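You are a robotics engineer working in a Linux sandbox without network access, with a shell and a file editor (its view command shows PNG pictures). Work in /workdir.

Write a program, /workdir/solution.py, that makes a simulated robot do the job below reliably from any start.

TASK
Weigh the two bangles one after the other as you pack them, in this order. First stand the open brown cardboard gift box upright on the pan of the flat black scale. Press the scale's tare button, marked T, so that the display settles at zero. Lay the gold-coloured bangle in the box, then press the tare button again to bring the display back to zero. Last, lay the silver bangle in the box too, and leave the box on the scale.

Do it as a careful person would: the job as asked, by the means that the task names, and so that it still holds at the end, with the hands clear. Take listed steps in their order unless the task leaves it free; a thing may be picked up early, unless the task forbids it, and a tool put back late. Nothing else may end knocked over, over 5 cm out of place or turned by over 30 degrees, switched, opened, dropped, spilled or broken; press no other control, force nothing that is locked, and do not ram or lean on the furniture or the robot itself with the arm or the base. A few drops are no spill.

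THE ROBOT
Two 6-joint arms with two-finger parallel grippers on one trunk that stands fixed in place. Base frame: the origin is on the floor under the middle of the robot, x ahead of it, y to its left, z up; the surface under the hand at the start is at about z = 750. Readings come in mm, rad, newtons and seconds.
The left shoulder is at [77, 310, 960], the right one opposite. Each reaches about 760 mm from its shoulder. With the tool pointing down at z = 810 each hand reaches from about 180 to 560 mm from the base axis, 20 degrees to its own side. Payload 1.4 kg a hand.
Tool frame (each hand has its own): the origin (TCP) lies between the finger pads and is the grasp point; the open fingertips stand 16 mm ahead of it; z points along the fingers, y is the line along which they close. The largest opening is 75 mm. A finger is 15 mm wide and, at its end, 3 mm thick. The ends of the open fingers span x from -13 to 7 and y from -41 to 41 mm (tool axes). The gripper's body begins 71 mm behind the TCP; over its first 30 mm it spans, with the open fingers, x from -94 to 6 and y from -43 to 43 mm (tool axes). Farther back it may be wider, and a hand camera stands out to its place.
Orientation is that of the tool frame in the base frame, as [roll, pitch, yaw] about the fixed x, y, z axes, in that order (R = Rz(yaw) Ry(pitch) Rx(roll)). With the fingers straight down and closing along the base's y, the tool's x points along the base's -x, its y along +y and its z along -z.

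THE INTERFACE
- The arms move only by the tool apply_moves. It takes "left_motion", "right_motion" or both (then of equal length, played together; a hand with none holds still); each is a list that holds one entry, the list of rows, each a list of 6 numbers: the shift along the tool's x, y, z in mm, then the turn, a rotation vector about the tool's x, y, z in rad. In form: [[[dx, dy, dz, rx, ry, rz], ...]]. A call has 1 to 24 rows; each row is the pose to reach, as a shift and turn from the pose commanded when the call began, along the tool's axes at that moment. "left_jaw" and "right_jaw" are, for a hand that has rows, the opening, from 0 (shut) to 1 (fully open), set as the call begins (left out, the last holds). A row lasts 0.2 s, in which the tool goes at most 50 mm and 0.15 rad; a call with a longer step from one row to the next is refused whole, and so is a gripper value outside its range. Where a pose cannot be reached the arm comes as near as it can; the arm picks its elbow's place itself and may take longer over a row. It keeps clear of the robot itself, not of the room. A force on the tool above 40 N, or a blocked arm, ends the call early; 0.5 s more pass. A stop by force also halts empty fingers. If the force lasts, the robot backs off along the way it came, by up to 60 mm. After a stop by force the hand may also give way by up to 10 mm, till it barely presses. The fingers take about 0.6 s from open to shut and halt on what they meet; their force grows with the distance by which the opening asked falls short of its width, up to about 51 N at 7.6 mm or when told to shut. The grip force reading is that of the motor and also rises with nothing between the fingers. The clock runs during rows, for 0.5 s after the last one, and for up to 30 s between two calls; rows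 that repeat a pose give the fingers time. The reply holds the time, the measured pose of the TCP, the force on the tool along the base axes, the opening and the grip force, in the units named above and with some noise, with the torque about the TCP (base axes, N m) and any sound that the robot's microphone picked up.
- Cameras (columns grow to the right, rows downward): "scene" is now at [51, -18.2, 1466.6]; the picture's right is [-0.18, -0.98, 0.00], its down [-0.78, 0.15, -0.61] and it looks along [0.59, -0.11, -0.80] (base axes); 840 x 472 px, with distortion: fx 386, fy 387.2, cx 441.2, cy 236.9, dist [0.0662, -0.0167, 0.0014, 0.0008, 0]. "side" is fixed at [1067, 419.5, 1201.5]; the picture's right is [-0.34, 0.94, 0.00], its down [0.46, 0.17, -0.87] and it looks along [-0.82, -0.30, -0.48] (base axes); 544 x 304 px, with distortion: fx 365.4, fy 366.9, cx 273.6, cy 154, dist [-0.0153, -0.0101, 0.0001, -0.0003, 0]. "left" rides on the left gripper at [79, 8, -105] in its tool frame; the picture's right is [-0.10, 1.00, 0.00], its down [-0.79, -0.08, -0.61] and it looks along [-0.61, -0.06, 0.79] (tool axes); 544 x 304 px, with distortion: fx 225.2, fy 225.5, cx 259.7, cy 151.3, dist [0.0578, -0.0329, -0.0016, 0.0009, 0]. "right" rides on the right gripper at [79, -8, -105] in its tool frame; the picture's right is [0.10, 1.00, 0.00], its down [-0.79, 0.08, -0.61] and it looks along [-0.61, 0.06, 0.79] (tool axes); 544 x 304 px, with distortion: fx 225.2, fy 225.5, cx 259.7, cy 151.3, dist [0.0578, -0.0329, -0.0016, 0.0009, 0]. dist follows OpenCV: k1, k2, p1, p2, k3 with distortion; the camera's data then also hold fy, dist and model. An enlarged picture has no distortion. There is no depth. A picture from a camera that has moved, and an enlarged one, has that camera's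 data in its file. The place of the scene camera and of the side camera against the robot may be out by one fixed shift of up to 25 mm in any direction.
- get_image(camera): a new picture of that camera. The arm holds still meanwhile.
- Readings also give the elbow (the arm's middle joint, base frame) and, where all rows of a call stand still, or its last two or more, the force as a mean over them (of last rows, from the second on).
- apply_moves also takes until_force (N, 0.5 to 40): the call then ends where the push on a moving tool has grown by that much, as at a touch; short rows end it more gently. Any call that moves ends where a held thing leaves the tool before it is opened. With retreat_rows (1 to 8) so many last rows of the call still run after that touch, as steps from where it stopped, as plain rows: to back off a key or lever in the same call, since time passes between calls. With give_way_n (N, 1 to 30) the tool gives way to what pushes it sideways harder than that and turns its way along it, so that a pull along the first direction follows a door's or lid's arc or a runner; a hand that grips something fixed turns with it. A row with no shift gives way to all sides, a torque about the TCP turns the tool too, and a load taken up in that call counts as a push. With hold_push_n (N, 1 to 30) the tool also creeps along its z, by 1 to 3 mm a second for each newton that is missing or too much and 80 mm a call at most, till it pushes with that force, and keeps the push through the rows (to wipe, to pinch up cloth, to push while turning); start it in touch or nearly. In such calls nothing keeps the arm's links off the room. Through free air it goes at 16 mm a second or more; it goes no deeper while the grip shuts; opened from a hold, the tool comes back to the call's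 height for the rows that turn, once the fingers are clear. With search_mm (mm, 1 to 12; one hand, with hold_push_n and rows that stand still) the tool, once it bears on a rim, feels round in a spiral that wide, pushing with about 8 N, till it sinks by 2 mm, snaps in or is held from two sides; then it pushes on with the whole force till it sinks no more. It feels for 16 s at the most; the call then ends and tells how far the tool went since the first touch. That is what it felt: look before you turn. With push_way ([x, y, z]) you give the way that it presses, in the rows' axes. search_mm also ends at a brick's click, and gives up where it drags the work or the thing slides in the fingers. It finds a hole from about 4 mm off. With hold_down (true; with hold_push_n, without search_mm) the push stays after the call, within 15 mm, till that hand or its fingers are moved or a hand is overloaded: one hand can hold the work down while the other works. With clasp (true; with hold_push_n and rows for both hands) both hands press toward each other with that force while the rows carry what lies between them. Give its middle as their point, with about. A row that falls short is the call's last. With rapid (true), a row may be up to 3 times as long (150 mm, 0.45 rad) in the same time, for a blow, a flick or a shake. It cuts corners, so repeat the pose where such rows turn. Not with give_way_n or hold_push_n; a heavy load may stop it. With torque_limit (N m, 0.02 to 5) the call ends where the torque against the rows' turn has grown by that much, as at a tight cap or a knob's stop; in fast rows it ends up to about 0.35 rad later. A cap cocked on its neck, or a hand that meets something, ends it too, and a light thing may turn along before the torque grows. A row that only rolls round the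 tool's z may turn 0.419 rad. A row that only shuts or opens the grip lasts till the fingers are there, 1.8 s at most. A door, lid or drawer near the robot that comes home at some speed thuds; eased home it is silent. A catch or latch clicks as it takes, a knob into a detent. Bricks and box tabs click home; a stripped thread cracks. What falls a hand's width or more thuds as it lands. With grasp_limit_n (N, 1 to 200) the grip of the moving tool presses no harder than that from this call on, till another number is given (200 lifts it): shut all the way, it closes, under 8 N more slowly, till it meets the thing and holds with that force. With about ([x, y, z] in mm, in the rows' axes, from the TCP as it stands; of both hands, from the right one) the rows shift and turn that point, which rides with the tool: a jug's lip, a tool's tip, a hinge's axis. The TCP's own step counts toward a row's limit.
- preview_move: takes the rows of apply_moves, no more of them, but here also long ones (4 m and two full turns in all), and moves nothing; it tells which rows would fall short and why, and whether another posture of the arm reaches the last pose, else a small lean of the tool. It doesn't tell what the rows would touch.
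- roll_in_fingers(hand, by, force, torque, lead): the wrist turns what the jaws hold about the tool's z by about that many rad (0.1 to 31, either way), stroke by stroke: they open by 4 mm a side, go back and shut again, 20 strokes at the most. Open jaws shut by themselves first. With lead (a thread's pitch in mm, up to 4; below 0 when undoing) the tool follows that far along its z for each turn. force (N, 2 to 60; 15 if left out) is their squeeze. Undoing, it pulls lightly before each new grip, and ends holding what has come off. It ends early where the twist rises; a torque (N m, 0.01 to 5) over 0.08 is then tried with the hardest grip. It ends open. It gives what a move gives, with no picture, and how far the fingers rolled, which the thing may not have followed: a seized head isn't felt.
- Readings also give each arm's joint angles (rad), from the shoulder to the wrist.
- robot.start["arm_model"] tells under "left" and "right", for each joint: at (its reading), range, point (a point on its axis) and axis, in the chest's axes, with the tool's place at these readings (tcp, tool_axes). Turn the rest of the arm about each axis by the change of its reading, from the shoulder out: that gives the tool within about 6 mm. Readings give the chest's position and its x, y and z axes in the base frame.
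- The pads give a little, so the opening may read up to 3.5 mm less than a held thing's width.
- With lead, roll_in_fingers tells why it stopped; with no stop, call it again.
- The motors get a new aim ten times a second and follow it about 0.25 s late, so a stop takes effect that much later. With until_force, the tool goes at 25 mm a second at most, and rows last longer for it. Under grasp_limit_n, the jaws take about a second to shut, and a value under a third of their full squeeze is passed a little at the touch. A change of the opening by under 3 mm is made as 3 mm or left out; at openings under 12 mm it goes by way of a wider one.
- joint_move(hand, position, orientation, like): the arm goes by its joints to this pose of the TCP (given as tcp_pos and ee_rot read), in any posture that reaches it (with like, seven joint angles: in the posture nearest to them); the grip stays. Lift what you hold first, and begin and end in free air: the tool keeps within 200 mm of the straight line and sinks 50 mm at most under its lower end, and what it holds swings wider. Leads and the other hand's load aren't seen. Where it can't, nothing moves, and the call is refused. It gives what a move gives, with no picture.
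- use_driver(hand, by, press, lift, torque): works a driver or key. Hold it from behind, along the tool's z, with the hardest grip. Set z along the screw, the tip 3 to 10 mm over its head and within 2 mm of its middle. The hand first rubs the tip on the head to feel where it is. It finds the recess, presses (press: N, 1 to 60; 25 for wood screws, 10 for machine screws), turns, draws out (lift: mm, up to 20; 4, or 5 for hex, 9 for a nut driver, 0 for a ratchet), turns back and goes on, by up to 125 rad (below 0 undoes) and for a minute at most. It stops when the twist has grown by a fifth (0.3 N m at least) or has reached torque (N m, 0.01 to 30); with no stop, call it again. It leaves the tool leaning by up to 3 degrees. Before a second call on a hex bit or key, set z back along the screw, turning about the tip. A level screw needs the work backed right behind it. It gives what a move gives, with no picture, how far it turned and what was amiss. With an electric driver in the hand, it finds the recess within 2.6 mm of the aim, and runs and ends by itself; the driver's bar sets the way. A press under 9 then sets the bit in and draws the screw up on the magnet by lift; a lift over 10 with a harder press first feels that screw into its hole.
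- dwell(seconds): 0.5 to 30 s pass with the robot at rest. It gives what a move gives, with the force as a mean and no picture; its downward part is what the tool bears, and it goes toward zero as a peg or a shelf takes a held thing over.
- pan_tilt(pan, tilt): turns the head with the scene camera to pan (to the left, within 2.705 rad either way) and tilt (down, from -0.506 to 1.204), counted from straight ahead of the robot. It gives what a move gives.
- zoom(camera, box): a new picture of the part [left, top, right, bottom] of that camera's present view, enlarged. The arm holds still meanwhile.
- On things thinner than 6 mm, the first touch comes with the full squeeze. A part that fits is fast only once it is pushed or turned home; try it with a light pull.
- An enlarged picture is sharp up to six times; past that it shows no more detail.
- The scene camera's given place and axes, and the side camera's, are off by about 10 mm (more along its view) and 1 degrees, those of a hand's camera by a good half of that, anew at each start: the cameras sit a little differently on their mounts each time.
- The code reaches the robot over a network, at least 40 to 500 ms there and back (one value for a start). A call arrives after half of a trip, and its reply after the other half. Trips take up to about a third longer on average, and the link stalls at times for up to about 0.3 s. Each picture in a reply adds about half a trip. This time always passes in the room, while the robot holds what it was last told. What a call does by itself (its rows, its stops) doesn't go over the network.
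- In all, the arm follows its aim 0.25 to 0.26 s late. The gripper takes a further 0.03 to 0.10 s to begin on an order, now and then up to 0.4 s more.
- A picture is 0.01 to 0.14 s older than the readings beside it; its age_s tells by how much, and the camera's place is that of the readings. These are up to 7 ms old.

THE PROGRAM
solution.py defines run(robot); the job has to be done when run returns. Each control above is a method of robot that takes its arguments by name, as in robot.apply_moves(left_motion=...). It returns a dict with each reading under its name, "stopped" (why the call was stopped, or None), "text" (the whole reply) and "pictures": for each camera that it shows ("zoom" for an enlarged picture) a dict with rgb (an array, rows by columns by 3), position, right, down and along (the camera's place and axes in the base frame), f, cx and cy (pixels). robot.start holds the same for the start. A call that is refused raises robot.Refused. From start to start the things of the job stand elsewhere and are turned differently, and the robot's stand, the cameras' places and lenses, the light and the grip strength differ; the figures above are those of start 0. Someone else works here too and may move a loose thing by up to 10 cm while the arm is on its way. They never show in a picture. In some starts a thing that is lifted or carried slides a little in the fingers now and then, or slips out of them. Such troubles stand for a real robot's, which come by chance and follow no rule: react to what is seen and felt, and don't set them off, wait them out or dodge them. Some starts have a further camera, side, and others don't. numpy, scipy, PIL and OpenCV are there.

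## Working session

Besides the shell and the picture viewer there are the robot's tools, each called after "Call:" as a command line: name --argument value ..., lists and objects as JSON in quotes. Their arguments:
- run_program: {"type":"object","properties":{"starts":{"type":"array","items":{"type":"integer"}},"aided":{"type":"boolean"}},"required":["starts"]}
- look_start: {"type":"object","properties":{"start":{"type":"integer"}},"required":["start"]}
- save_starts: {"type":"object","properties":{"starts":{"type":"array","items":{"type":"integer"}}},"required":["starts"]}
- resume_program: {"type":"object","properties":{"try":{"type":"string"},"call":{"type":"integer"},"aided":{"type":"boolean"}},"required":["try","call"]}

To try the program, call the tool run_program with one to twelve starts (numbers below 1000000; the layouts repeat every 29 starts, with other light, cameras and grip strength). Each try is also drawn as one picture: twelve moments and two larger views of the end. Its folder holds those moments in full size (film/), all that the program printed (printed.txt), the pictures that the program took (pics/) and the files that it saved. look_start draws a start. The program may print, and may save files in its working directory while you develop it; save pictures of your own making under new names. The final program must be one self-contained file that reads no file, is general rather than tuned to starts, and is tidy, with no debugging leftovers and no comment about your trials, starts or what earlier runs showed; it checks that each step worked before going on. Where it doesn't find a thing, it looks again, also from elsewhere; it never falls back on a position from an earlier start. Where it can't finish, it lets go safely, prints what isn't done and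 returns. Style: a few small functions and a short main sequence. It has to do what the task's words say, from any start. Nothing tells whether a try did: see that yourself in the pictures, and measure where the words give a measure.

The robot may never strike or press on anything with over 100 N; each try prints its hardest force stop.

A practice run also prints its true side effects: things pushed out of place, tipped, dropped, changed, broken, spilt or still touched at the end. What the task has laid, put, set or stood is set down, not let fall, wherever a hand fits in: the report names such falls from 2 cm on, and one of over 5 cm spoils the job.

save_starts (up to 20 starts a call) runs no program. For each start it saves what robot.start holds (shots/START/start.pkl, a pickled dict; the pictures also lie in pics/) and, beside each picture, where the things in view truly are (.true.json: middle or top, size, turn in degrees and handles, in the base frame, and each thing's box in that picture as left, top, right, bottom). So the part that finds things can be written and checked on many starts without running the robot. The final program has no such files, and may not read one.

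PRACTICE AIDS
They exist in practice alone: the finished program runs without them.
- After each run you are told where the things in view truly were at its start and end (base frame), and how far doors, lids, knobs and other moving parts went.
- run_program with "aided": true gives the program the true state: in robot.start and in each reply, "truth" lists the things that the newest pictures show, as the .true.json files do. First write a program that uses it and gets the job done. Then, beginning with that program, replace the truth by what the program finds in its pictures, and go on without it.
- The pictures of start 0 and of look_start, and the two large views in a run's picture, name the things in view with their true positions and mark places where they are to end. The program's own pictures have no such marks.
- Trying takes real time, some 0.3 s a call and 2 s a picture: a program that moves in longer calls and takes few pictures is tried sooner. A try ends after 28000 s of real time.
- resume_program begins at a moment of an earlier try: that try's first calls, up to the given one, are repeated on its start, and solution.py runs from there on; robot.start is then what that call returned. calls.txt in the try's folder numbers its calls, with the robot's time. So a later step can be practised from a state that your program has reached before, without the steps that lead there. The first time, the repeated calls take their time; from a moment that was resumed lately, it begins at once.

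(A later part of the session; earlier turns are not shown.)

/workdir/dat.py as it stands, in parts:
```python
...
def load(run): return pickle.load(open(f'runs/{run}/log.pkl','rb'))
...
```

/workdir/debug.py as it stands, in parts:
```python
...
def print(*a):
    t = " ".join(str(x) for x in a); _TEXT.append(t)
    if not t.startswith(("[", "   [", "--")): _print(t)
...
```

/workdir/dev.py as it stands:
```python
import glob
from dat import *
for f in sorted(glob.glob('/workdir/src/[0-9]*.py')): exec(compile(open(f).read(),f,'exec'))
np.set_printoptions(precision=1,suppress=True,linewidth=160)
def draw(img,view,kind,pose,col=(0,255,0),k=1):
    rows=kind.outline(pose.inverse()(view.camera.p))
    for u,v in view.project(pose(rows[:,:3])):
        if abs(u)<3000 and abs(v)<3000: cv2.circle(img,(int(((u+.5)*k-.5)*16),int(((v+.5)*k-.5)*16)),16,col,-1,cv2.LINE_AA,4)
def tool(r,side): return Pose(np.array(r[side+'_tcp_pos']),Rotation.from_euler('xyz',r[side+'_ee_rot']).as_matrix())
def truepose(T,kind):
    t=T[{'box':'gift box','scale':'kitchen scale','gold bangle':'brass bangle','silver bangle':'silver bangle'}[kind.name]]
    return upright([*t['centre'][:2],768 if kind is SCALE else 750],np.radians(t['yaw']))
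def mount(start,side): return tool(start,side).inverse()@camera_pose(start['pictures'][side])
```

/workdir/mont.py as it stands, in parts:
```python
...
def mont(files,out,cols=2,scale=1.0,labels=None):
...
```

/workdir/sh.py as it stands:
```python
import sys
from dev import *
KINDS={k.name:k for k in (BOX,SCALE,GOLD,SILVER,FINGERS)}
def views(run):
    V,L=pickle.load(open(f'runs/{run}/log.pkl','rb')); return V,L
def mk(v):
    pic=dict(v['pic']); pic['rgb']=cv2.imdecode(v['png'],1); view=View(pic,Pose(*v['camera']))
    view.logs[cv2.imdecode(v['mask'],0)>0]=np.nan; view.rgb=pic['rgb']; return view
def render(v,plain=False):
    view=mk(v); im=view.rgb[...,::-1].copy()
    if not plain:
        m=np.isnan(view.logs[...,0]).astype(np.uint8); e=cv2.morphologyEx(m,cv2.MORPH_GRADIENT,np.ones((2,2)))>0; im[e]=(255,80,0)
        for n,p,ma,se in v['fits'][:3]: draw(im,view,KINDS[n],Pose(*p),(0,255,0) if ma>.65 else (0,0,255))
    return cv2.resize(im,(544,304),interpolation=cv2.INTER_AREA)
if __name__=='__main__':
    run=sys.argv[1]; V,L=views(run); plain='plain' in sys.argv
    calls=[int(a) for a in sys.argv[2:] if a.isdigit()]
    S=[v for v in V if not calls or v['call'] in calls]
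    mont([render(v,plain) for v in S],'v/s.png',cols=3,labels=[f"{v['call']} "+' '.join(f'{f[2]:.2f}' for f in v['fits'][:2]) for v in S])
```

```bash
cd /workdir && echo ======41; sed -n '/-- transfer box/,/-- put box/p' runs/011_start41/debug.txt | cut -c1-150 | head -70; echo =====42;  sed -n '/-- transfer box/,/on pan/p' runs/011_start42/debug.txt | cut -c1-150;  echo =====48;  sed -n '/-- transfer box/,/on pan/p' runs/011_start48/debug.txt | cut -c1-150
```

```text
======41
-- transfer box
[18] l n30 to[485.9 -70.9 858.7] err[-0.   1.1  3.6] ang[-0.2 -0.4  0.2] w75.0   
   [19] find scale m0.34 s0.37 p[496.9 -76.1 764.3] d[-18.3  38.9  -3.7] yaw-133 tilt1.5 cpu1.1
-- take box
[20] l n15 to[644.1  68.8 848.4] err[-1.8  0.4 -6.8] ang[0.2 0.7 0.1] w24.0   
   [21] find box m0.68 s0.86 p[760.4 -43.6 786.9] d[ 23.8 -60.2  10.1] yaw48 tilt1.3 cpu1.6
Setback: it is out of the left arm's reach
[22] l n1 to[642.3  69.2 850. ] err[-1.4  0.8 -3.4] ang[ 0.3  0.9 -0. ] w24.0   
[24] l n29 to[ 143.2  514.4 1000. ] err[ 0.9 -1.7  2.8] ang[ 0.4 -0.4  0.1] w74.8   
   [25] find scale m0.66 s1.00 p[ 514.7 -114.9  768.8] d[-0.6  0.1  0.8] yaw-132 tilt0.2 cpu1.2
   [26] find box m0.94 s1.00 p[738.7  17.5 777.2] d[2.1 1.  0.3] yaw32 tilt7.4 cpu0.0
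-- transfer box
[28] l n30 to[495.3 -65.  858.7] err[0.4 0.1 3. ] ang[-0.3 -0.3  0.2] w74.8   
   [29] find scale m0.73 s0.26 p[465.8 -42.6 767.7] d[-51.3  71.3  -0.3] yaw-132 tilt0.8 cpu1.0
-- take box
[30] l n17 to[643.8  72.9 844.9] err[-1.7  1.4 -7. ] ang[0.2 0.8 0. ] w24.2   
   [31] find box m0.58 s0.70 p[713.3  -4.1 775. ] d[-25.3 -21.6  -2.2] yaw49 tilt1.0 cpu1.6
[32] l n3 to[611.1  82.9 861.7] err[ 0.8 -0.5  4.4] ang[ 0.  -0.2  0.2] w24.2   
   [33] find box m0.56 s1.00 p[742.9  15.7 783.2] d[ 4.3 -1.9  6. ] yaw49 tilt3.5 cpu1.6
[34] l n3 to[580.9  90.9 889.8] err[1.2 0.2 3.3] ang[-0.1 -0.3 -0.1] w24.2   
   [35] find box m0.51 s0.99 p[667.7  83.9 765.3] d[-70.9  66.4 -11.8] yaw37 tilt5.4 cpu1.7
[36] l n2 to[551.   99.7 916.7] err[ 1.2 -0.8  4.2] ang[-0.  -0.4 -0. ] w24.2   
Setback: the left hand can't see the box
[37] l n24 to[ 143.2  514.4 1000. ] err[ 1.4 -2.6  2.8] ang[-0.1 -0.2 -0.1] w75.0   
   [38] find scale m0.66 s1.00 p[ 514.8 -116.8  776.4] d[-2.2 -2.8  8.4] yaw-134 tilt3.9 cpu1.1
   [39] find box m0.94 s1.00 p[705.9  54.  766. ] d[-32.8  36.5 -11.1] yaw32 tilt4.4 cpu1.1
-- transfer box
[41] l n29 to[428.3 -72.6 858.7] err[ 0.1 -0.   3.1] ang[-0.3 -0.3 -0.1] w75.0   
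   [42] find scale m0.64 s0.75 p[471.9 -37.6 769.5] d[-10.6  42.6   1.5] yaw-134 tilt0.9 cpu1.1
-- take box
[43] l n10 to[622.2  94.  849.5] err[ 0.9  1.7 -1. ] ang[0.1 0.1 0.2] w24.0   
   [44] find box m0.70 s0.96 p[709.   94.9 746.9] d[  3.2  40.9 -19.2] yaw33 tilt0.8 cpu1.6
[45] l n4 to[655.1 124.6 799.6] err[ 0.1  0.2 -2.6] ang[-0.2  0.4 -0.1] w24.0   
   [46] find box m0.88 s0.94 p[711.   94.  747.8] d[1.3 0.3 0.4] yaw34 tilt0.3 cpu1.5
[47] l n5 to[678.4 127.5 773. ] err[-1.   0.8 -1.6] ang[ 0.1  0.3 -0.1] w24.0   
[48] l n6 to[677.4 128.3 771.4] err[ 0.4  0.9 -0.1] ang[ 0.2 -0.1  0.1] w0.5  {'grasp_limit_n': 20} 
[49] l n3 to[677.8 129.2 799.3] err[0.2 0.8 0.5] ang[0.1 0.3 0.1] w0.5   
-- put box
=====42
-- transfer box
[18] l n26 to[441.2 -11.4 870.5] err[ 6.1 -7.9  2.3] ang[-1.7 -2.3 -0. ] w75.0   
   [19] find scale m0.63 s0.94 p[515.2 -20.  777.3] d[ 20.  -19.    9.3] yaw-133 tilt5.8 cpu1.3
-- take box
[20] l n11 to[560.3 237.5 855.2] err[-4.7  2.8 -1.2] ang[ 0.   0.1 -0.1] w24.5   
   [21] find box m0.80 s0.88 p[627.1 232.3 757.5] d[15.9  0.1  4.4] yaw56 tilt3.7 cpu1.6
[22] l n3 to[580.5 241.7 814.9] err[ 0.2  2.  -1.4] ang[ 0.  -0.1  0.1] w24.5   
   [23] find box m0.67 s0.91 p[626.2 228.7 754.9] d[ 2.3  1.8 -0.9] yaw56 tilt0.2 cpu1.7
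[24] l n5 to[588.  250.8 780.3] err[ 0.5  0.4 -1. ] ang[ 0.1 -0.5  0. ] w24.5   
[25] l n6 to[588.5 251.2 779.3] err[-1.   1.  -3.3] ang[-0.1  0.2 -0. ] w0.5  {'grasp_limit_n': 20} 
[26] l n3 to[587.5 252.2 804. ] err[-1.9  1.  -1.5] ang[0.  0.2 0.2] w0.5   
-- put box
   [27] refine box m0.86 s0.66 p[626.5 234.2 782.7] d[1.6 1.5 5.5] yaw56 tilt3.8 cpu0.0
   [27] held shift [-3.8 -0.5 -4.5] turn [0.1 0.  0.2]
[28] l n18 to[474.2 -15.1 806.7] err[ 0.4  2.5 -3.8] ang[ 0.6  0.5 -0.2] w0.5   
   [29] refine box m0.89 s0.66 p[517.2 -24.8 782.8] d[-0.7 -0.2  0.3] yaw67 tilt0.5 cpu0.1
   [29] held shift [ 0.4  0.5 -0.4] turn [-0.3 -0.2 -0.4]
   [30] find scale m0.77 s0.73 p[507.8 -18.8 775.7] d[-1.6 -6.9  2. ] yaw-132 tilt1.4 cpu1.3
[31] l n3 to[475.8 -17.  808.9] err[-2.3  1.2 -2.8] ang[0.2 0.1 0.3] w0.5   
   [32] refine box m0.86 s0.66 p[514.2 -33.  786.4] d[-0.2 -0.2  0.2] yaw61 tilt0.4 cpu0.1
   [32] held shift [ 0.2  0.1 -0.3] turn [ 0.2 -0.   0.1]
   [33] find scale m0.76 s0.70 p[509.4 -19.8 776.2] d[ 1.4 -0.4  0. ] yaw-132 tilt0.9 cpu1.2
[34] l n1 to[477.7 -17.1 809.1] err[ 1.4  1.4 -1.2] ang[0.1 0.1 0.6] w0.5   
   [35] refine box m0.88 s0.66 p[519.9 -32.9 788.4] d[-0. -0.  0.] yaw61 tilt0.2 cpu0.1
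   [35] held shift [ 0.1  0.1 -0.1] turn [ 0.  -0.1 -0. ]
   [36] find scale m0.77 s0.70 p[515.  -17.2 777.3] d[5.1 2.7 0.6] yaw-132 tilt0.1 cpu1.3
[37] l n1 to[482.6 -14.4 804.6] err[ 3.1 -0.6 -1.4] ang[ 0.2 -0.1  0.3] w0.5   
[38] l n1 to[482.6 -14.4 799.6] err[-1.5 -3.6  0.4] ang[-0.1  0.1 -0.1] w0.5   
[39] l n1 to[482.6 -14.4 794.6] err[ 0.7 -1.3  4.4] ang[ 0.  -0.  -0.1] w0.5   
[40] l n2 to[482.6 -14.4 789.6] err[-0.9 -2.9  7.9] ang[-0.5 -0.5 -0.1] w0.5   
[41] l n2 to[482.6 -14.4 784.6] err[ 2.  -2.7 10.2] ang[-0.6 -0.9 -0.1] w0.8   
[42] l n2 to[482.6 -14.4 779.6] err[ 2.  -3.9 14.3] ang[-0.8 -1.  -0.1] w0.8   
[43] l n4 to[484.6 -18.3 793.9] err[-2.4  0.6  1.1] ang[ 0.1  0.6 -0.3] w12.8   
[44] l n6 to[475.9 -27.4 838.5] err[-2.8 -1.2 -0.9] ang[ 0.5  0.1 -0.2] w12.8   
[45] l n2 to[468.2 -36.4 871.4] err[  8.  -10.    7.7] ang[-3.  -3.7 -0.3] w12.8   
[47] l n29 to[ 143.2  514.6 1000. ] err[-0.8 -1.6  5. ] ang[ 0.3 -0.1 -0.2] w75.0   
   [48] find scale m0.97 s1.00 p[494.9  -1.1 768.3] d[-0.3 -0.1  0.3] yaw-135 tilt0.1 cpu0.0
   [49] find box m0.95 s1.00 p[504.4 -25.  769.9] d[ -3.5 -11.4   1.9] yaw57 tilt0.6 cpu0.6
   [] on pan [9.  5.3 1.9]
=====48
-- transfer box
[18] l n27 to[476.2 -14.5 862.6] err[-0.5 -1.6  2.3] ang[ 0.   0.  -0.1] w75.1   
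   [19] find scale m0.69 s0.42 p[537.1  29.3 762.8] d[16.4 -9.9 -5.2] yaw-139 tilt1.4 cpu1.3
-- take box
[20] l n7 to[580.6 125.5 845.5] err[-0.6  2.5 -4.7] ang[0.1 0.4 0.2] w23.5   
   [21] find box m0.86 s0.93 p[657.1 143.1 747.2] d[ 18.3 -12.   -4.2] yaw71 tilt0.4 cpu1.5
[22] l n4 to[620.1 109.5 803.4] err[-0.8 -0.6 -1.5] ang[0.4 0.2 0.1] w23.5   
   [23] find box m0.83 s0.92 p[657.3 141.5 748.3] d[-0.4 -1.9  0.6] yaw71 tilt0.0 cpu1.6
[24] l n5 to[635.9 102.  773.6] err[-1.9  2.8 -2.3] ang[0.4 0.5 0.3] w23.5   
[25] l n6 to[634.  104.8 771.3] err[ 0.2  1.3 -2.2] ang[ 0.1 -0.  -0.2] w1.1  {'grasp_limit_n': 20} 
[26] l n3 to[634.2 106.1 797.1] err[ 1.7 -0.4  5.5] ang[-0.2 -0.5  0.1] w1.1   
-- put box
   [27] refine box m0.89 s0.66 p[660.9 144.7 782.5] d[ 4.  -0.6  5.2] yaw-19 tilt0.4 cpu0.0
   [27] held shift [-5.9  0.6 -2.7] turn [-0.1  0.7  0.1]
[28] l n11 to[506.7 -17.4 801.1] err[-0.6 -0.1  0.3] ang[ 0.3  0.6 -0.4] w1.1   
   [29] refine box m0.89 s0.66 p[527.9  23.1 781.5] d[-0.3  0.   0.2] yaw-15 tilt0.6 cpu0.0
   [29] held shift [ 0.2 -0.1 -0.3] turn [-0.2  0.  -0. ]
   [30] find scale m1.00 s0.17 p[537.5  28.3 767.4] d[ 16.7 -11.   -0.6] yaw-137 tilt1.7 cpu0.8
[31] l n1 to[507.1 -17.5 795.8] err[-0.5  1.5 -3.1] ang[ 0.3  0.4 -0.1] w1.1   
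[32] l n1 to[507.1 -17.5 790.8] err[-0.8  1.4 -3.8] ang[ 0.3  0.5 -0.2] w1.1   
[33] l n1 to[507.1 -17.5 785.8] err[-0.8  1.2  0.7] ang[ 0.3  0.5 -0.2] w1.1   
[34] l n1 to[507.1 -17.5 780.8] err[-0.2  1.   5.3] ang[ 0.3  0.2 -0.1] w1.1   
[35] l n2 to[507.1 -17.5 775.8] err[-0.4  0.5 10.1] ang[ 0.3  0.2 -0.1] w1.1   
[36] l n4 to[506.7 -17.  785.9] err[ 1.9 -1.   0.3] ang[-0.3 -0.7  0.1] w13.2   
[37] l n6 to[487.  -12.4 825.3] err[1.1 0.3 1. ] ang[-0.2  0.2 -0. ] w13.2   
[38] l n2 to[471.4  -7.6 856.7] err[ 1.4 -1.1  1.3] ang[-0.1 -0.3  0.1] w13.2   
[40] l n27 to[ 143.5  514.3 1000. ] err[ 1.1 -2.1  3.9] ang[0.4 0.  0.3] w75.1   
   [41] find scale m0.99 s1.00 p[521.1  39.3 767.8] d[ 0.3  0.1 -0.2] yaw-135 tilt0.1 cpu0.0
   [42] find box m0.96 s1.00 p[511.5  34.9 769.1] d[-22.1   8.3   1.1] yaw77 tilt0.5 cpu0.7
-- transfer box
[44] l n25 to[486.8  36.8 872. ] err[ 2.3 -2.4  4.2] ang[-0.8 -0.7 -0.1] w75.1   
   [45] find scale m0.81 s0.86 p[530.9  22.7 767.3] d[  9.5 -17.7  -0.7] yaw-137 tilt2.9 cpu1.2
-- take box
[46] l n1 to[468.2  44.7 873. ] err[-0.3  2.1 -5. ] ang[-0.2  0.   0.1] w51.0   
   [47] find box m0.93 s0.93 p[527.   22.4 770. ] d[ 15.5 -12.5   0.9] yaw75 tilt0.4 cpu1.6
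[48] l n3 to[484.2  33.7 829. ] err[-0.5  3.1 -3.1] ang[0.3 0.2 0.4] w24.0   
   [49] find box m0.93 s0.88 p[525.1  19.8 769.2] d[-1.7 -1.9 -0.7] yaw75 tilt0.9 cpu1.5
[50] l n1 to[481.7  32.4 827.6] err[-0.9 -0.6 -2.3] ang[ 0.2  0.4 -0.1] w24.0   
   [51] find box m0.92 s0.86 p[524.7  19.5 769.1] d[ 0.5 -0.4  0.5] yaw75 tilt0.8 cpu1.6
[52] l n4 to[483.   31.7 793.7] err[-3.4  2.4 -3.1] ang[0.2 0.8 0.2] w24.0   
[53] l n6 to[479.6  34.1 790.6] err[ 1.7 -0.9 -0.5] ang[-0.1 -0.3 -0. ] w0.8  {'grasp_limit_n': 20} 
[54] l n3 to[481.3  33.2 818.1] err[-1.   0.   2.4] ang[ 0.   0.  -0.1] w0.5   
-- put box
   [55] refine box m0.92 s0.67 p[522.9  21.4 798.9] d[0.2 0.3 2.7] yaw75 tilt1.0 cpu0.0
   [55] held shift [-0.4 -0.1 -2.7] turn [0.3 0.1 0.2]
[56] l n2 to[499.2  22.8 802.5] err[-1.4  1.   0. ] ang[0.2 0.1 0. ] w0.5   
   [57] refine box m0.91 s0.67 p[540.4  11.5 781.4] d[-0.1 -0.1  0. ] yaw75 tilt0.1 cpu0.0
   [57] held shift [ 0.1  0.  -0. ] turn [-0.  -0.1  0.1]
   [58] find scale m0.82 s0.55 p[535.8  26.1 770.2] d[ 1.2 -0.8  1.8] yaw-136 tilt1.8 cpu1.2
[59] l n2 to[499.2  21.6 805.1] err[-1.4 -0.4  0.7] ang[ 0.3  0.4 -0.2] w0.5   
   [60] refine box m0.93 s0.67 p[541.9   8.3 788.4] d[-0. -0.  0.] yaw75 tilt4.6 cpu0.0
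   [60] held shift [ 0.  0. -0.] turn [-0.  -0.  -0.1]
   [61] find scale m0.79 s0.53 p[535.9  23.9 770.5] d[ 0.1 -1.2  0.4] yaw-136 tilt0.3 cpu1.1
[62] l n1 to[499.1  20.5 799.3] err[-0.7 -0.8  2.7] ang[0.1 0.1 0. ] w0.5   
[63] l n1 to[499.1  20.5 794.3] err[-0.4 -0.1  0.4] ang[0.1 0.3 0. ] w0.5   
[64] l n1 to[499.1  20.5 789.3] err[-0.5  0.7  0.9] ang[0.1 0.6 0.2] w0.5   
[65] l n1 to[499.1  20.5 784.3] err[-1.8 -0.6  5.4] ang[ 0.3  0.5 -0.1] w0.5   
[66] l n2 to[499.1  20.5 779.3] err[-0.8  0.3  9.8] ang[-0.4  0.8 -0.3] w0.5   
[67] l n4 to[498.3  20.8 789.1] err[-1.7  2.  -2.7] ang[0.5 0.7 0.2] w12.4   
[68] l n6 to[493.8  23.7 831.3] err[-0.4  0.3  0.2] ang[ 0.4  0.2 -0.1] w12.4   
[69] l n2 to[491.3  24.5 866.4] err[-0.3  0.1  2.5] ang[-0.  -0.2  0.1] w12.4   
[71] l n25 to[ 143.5  514.3 1000. ] err[ 0.6 -1.9  3.6] ang[ 0.7 -0.1  0.3] w75.1   
   [72] find scale m0.99 s1.00 p[521.2  40.4 768.1] d[-0.2 -0.1  0.1] yaw-134 tilt0.1 cpu0.0
   [73] find box m0.96 s1.00 p[527.8  22.4 768.9] d[-6.5 -5.4  0.9] yaw-13 tilt0.5 cpu0.1
   [] on pan [ 7.6 -0.7  0.9]
```

```bash
cd /workdir && cat > sh2.py <<'E'
from sh import *
ims=[];lab=[];plain='plain' in sys.argv
for a in sys.argv[1:]:
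    if ':' not in a: continue
    run,calls=a.split(':'); V,L=views(run if 'start' in run else sorted(glob.glob(f'runs/*_start{run}'))[-1][5:])
    for c in calls.split(','):
        for v in V:
            if v['call']==int(c): ims.append(render(v,plain)); lab.append(f"{run[-8:]}:{c} "+' '.join(f'{f[2]:.2f}/{f[3]:.2f}' for f in v['fits'][:1]))
mont(ims,'v/s.png',cols=3,labels=lab)
E
python3 sh2.py 78:48,50,54 41:7,19,38 61:52,54,61,67,69 48:19,30 42:19,30; sed -n 1,22p runs/011_start41/debug.txt | cut -c1-140; python3 - <<'E'
import pickle
V,L=pickle.load(open('/workdir/runs/011_start42/log.pkl','rb'))
for n,name,r in L:
    if n in(17,18,43,44,45): print(n,r['left_joint angles'],r['left_tcp_pos'],r['text'][-150:].replace('\n',' | '))
E
```

```text
[1] l n16 to[ 143.2  514.4 1000. ] err[ 1.  -0.9  0.3] ang[-0.  -0.3  0. ] w75.0   
[2] r n16 to[ 143.2 -514.4 1000. ] err[-0.   0.7 -0.2] ang[ 0.2 -0.2  0.1] w75.0   
   [3] refine fingers m1.00 s1.00 p[-1.4  0.8 -1.5] d[-1.4  0.8 -1.5] yaw-0 tilt0.3 cpu0.0
   [4] refine fingers m1.00 s1.00 p[-6.6  4.3 -5.9] d[-6.6  4.3 -5.9] yaw0 tilt0.2 cpu0.0
   [6] refine scale m0.70 s1.00 p[484.5 -27.2 778.4] d[-4.5 -0.2 10.4] yaw-135 tilt0.4 cpu0.0
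   [7] find scale m0.65 s1.00 p[497.4 -21.8 749. ] d[-6.6  2.2  1. ] yaw-132 tilt7.4 cpu1.0
   [9] refine box m0.54 s1.00 p[762.9  18.8 750.1] d[ 0.9 -1.2  0.1] yaw35 tilt3.5 cpu0.0
   [10] find box m0.94 s1.00 p[741.3  16.1 771.2] d[-2.7 -3.9  3.2] yaw32 tilt7.6 cpu0.0
   [11] refine gold bangle m0.51 s0.20 p[117.1 336.  749.2] d[-2.9 -6.  -0.8] yaw-0 tilt0.1 cpu0.0
   [12] find gold bangle m0.70 s1.00 p[ 270.3 -285.4  790.9] d[-7.7  8.6 22.9] yaw0 tilt6.9 cpu0.9
   [14] find silver bangle m0.77 s1.00 p[ 364.5 -224.   788.2] d[-9.5  4.  20.2] yaw0 tilt7.4 cpu0.9
   [15] find scale m0.66 s1.00 p[ 520.4 -115.6  760.7] d[ 8.4 -3.2 -7.3] yaw-132 tilt0.4 cpu1.2
   [16] find box m0.94 s1.00 p[736.6  16.6 776.8] d[-4.8  0.5  5.6] yaw32 tilt7.5 cpu0.0
-- transfer box
[18] l n30 to[485.9 -70.9 858.7] err[-0.   1.1  3.6] ang[-0.2 -0.4  0.2] w75.0   
   [19] find scale m0.34 s0.37 p[496.9 -76.1 764.3] d[-18.3  38.9  -3.7] yaw-133 tilt1.5 cpu1.1
-- take box
[20] l n15 to[644.1  68.8 848.4] err[-1.8  0.4 -6.8] ang[0.2 0.7 0.1] w24.0   
   [21] find box m0.68 s0.86 p[760.4 -43.6 786.9] d[ 23.8 -60.2  10.1] yaw48 tilt1.3 cpu1.6
Setback: it is out of the left arm's reach
[22] l n1 to[642.3  69.2 850. ] err[-1.4  0.8 -3.4] ang[ 0.3  0.9 -0. ] w24.0   
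[24] l n29 to[ 143.2  514.4 1000. ] err[ 0.9 -1.7  2.8] ang[ 0.4 -0.4  0.1] w74.8   
17 [0.606, 0.963, 0.0, 0.773, 1.438, 1.808, 1.794] [461.0, 18.9, 883.3]  z of: [0.175, -0.175] | chest position: [-0.1, 0.2, 959.9] | chest axes: [[1.0, 0.0, 0.0], [0.0, 1.0, 0.0], [0.0, 0.0, 1.0]] | head pan, tilt: [0.0, 0.951]
18 [0.691, 1.016, 0.0, 0.716, 1.438, 1.822, 1.878] [447.3, -19.3, 872.8]  z of: [0.175, -0.175] | chest position: [-0.1, 0.2, 959.9] | chest axes: [[1.0, 0.0, 0.0], [0.0, 1.0, 0.0], [0.0, 0.0, 1.0]] | head pan, tilt: [0.0, 0.951]
43 [0.637, 1.15, 0.0, 0.77, 1.173, 1.805, 1.682] [482.2, -17.7, 795.0]  z of: [0.349, -0.349] | chest position: [-0.1, 0.2, 959.9] | chest axes: [[1.0, 0.0, 0.0], [0.0, 1.0, 0.0], [0.0, 0.0, 1.0]] | head pan, tilt: [0.0, 0.951]
44 [0.667, 1.154, 0.0, 0.592, 1.36, 1.812, 1.71] [473.1, -28.6, 837.6]  z of: [0.175, -0.175] | chest position: [-0.1, 0.2, 959.9] | chest axes: [[1.0, 0.0, 0.0], [0.0, 1.0, 0.0], [0.0, 0.0, 1.0]] | head pan, tilt: [0.0, 0.951]
45 [0.691, 1.145, 0.0, 0.454, 1.431, 1.813, 1.731] [476.2, -46.4, 879.1] 's z of: [0.0, -0.175] | chest position: [-0.1, 0.2, 959.9] | chest axes: [[1.0, 0.0, 0.0], [0.0, 1.0, 0.0], [0.0, 0.0, 1.0]] | head pan, tilt: [0.0, 0.951]
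```

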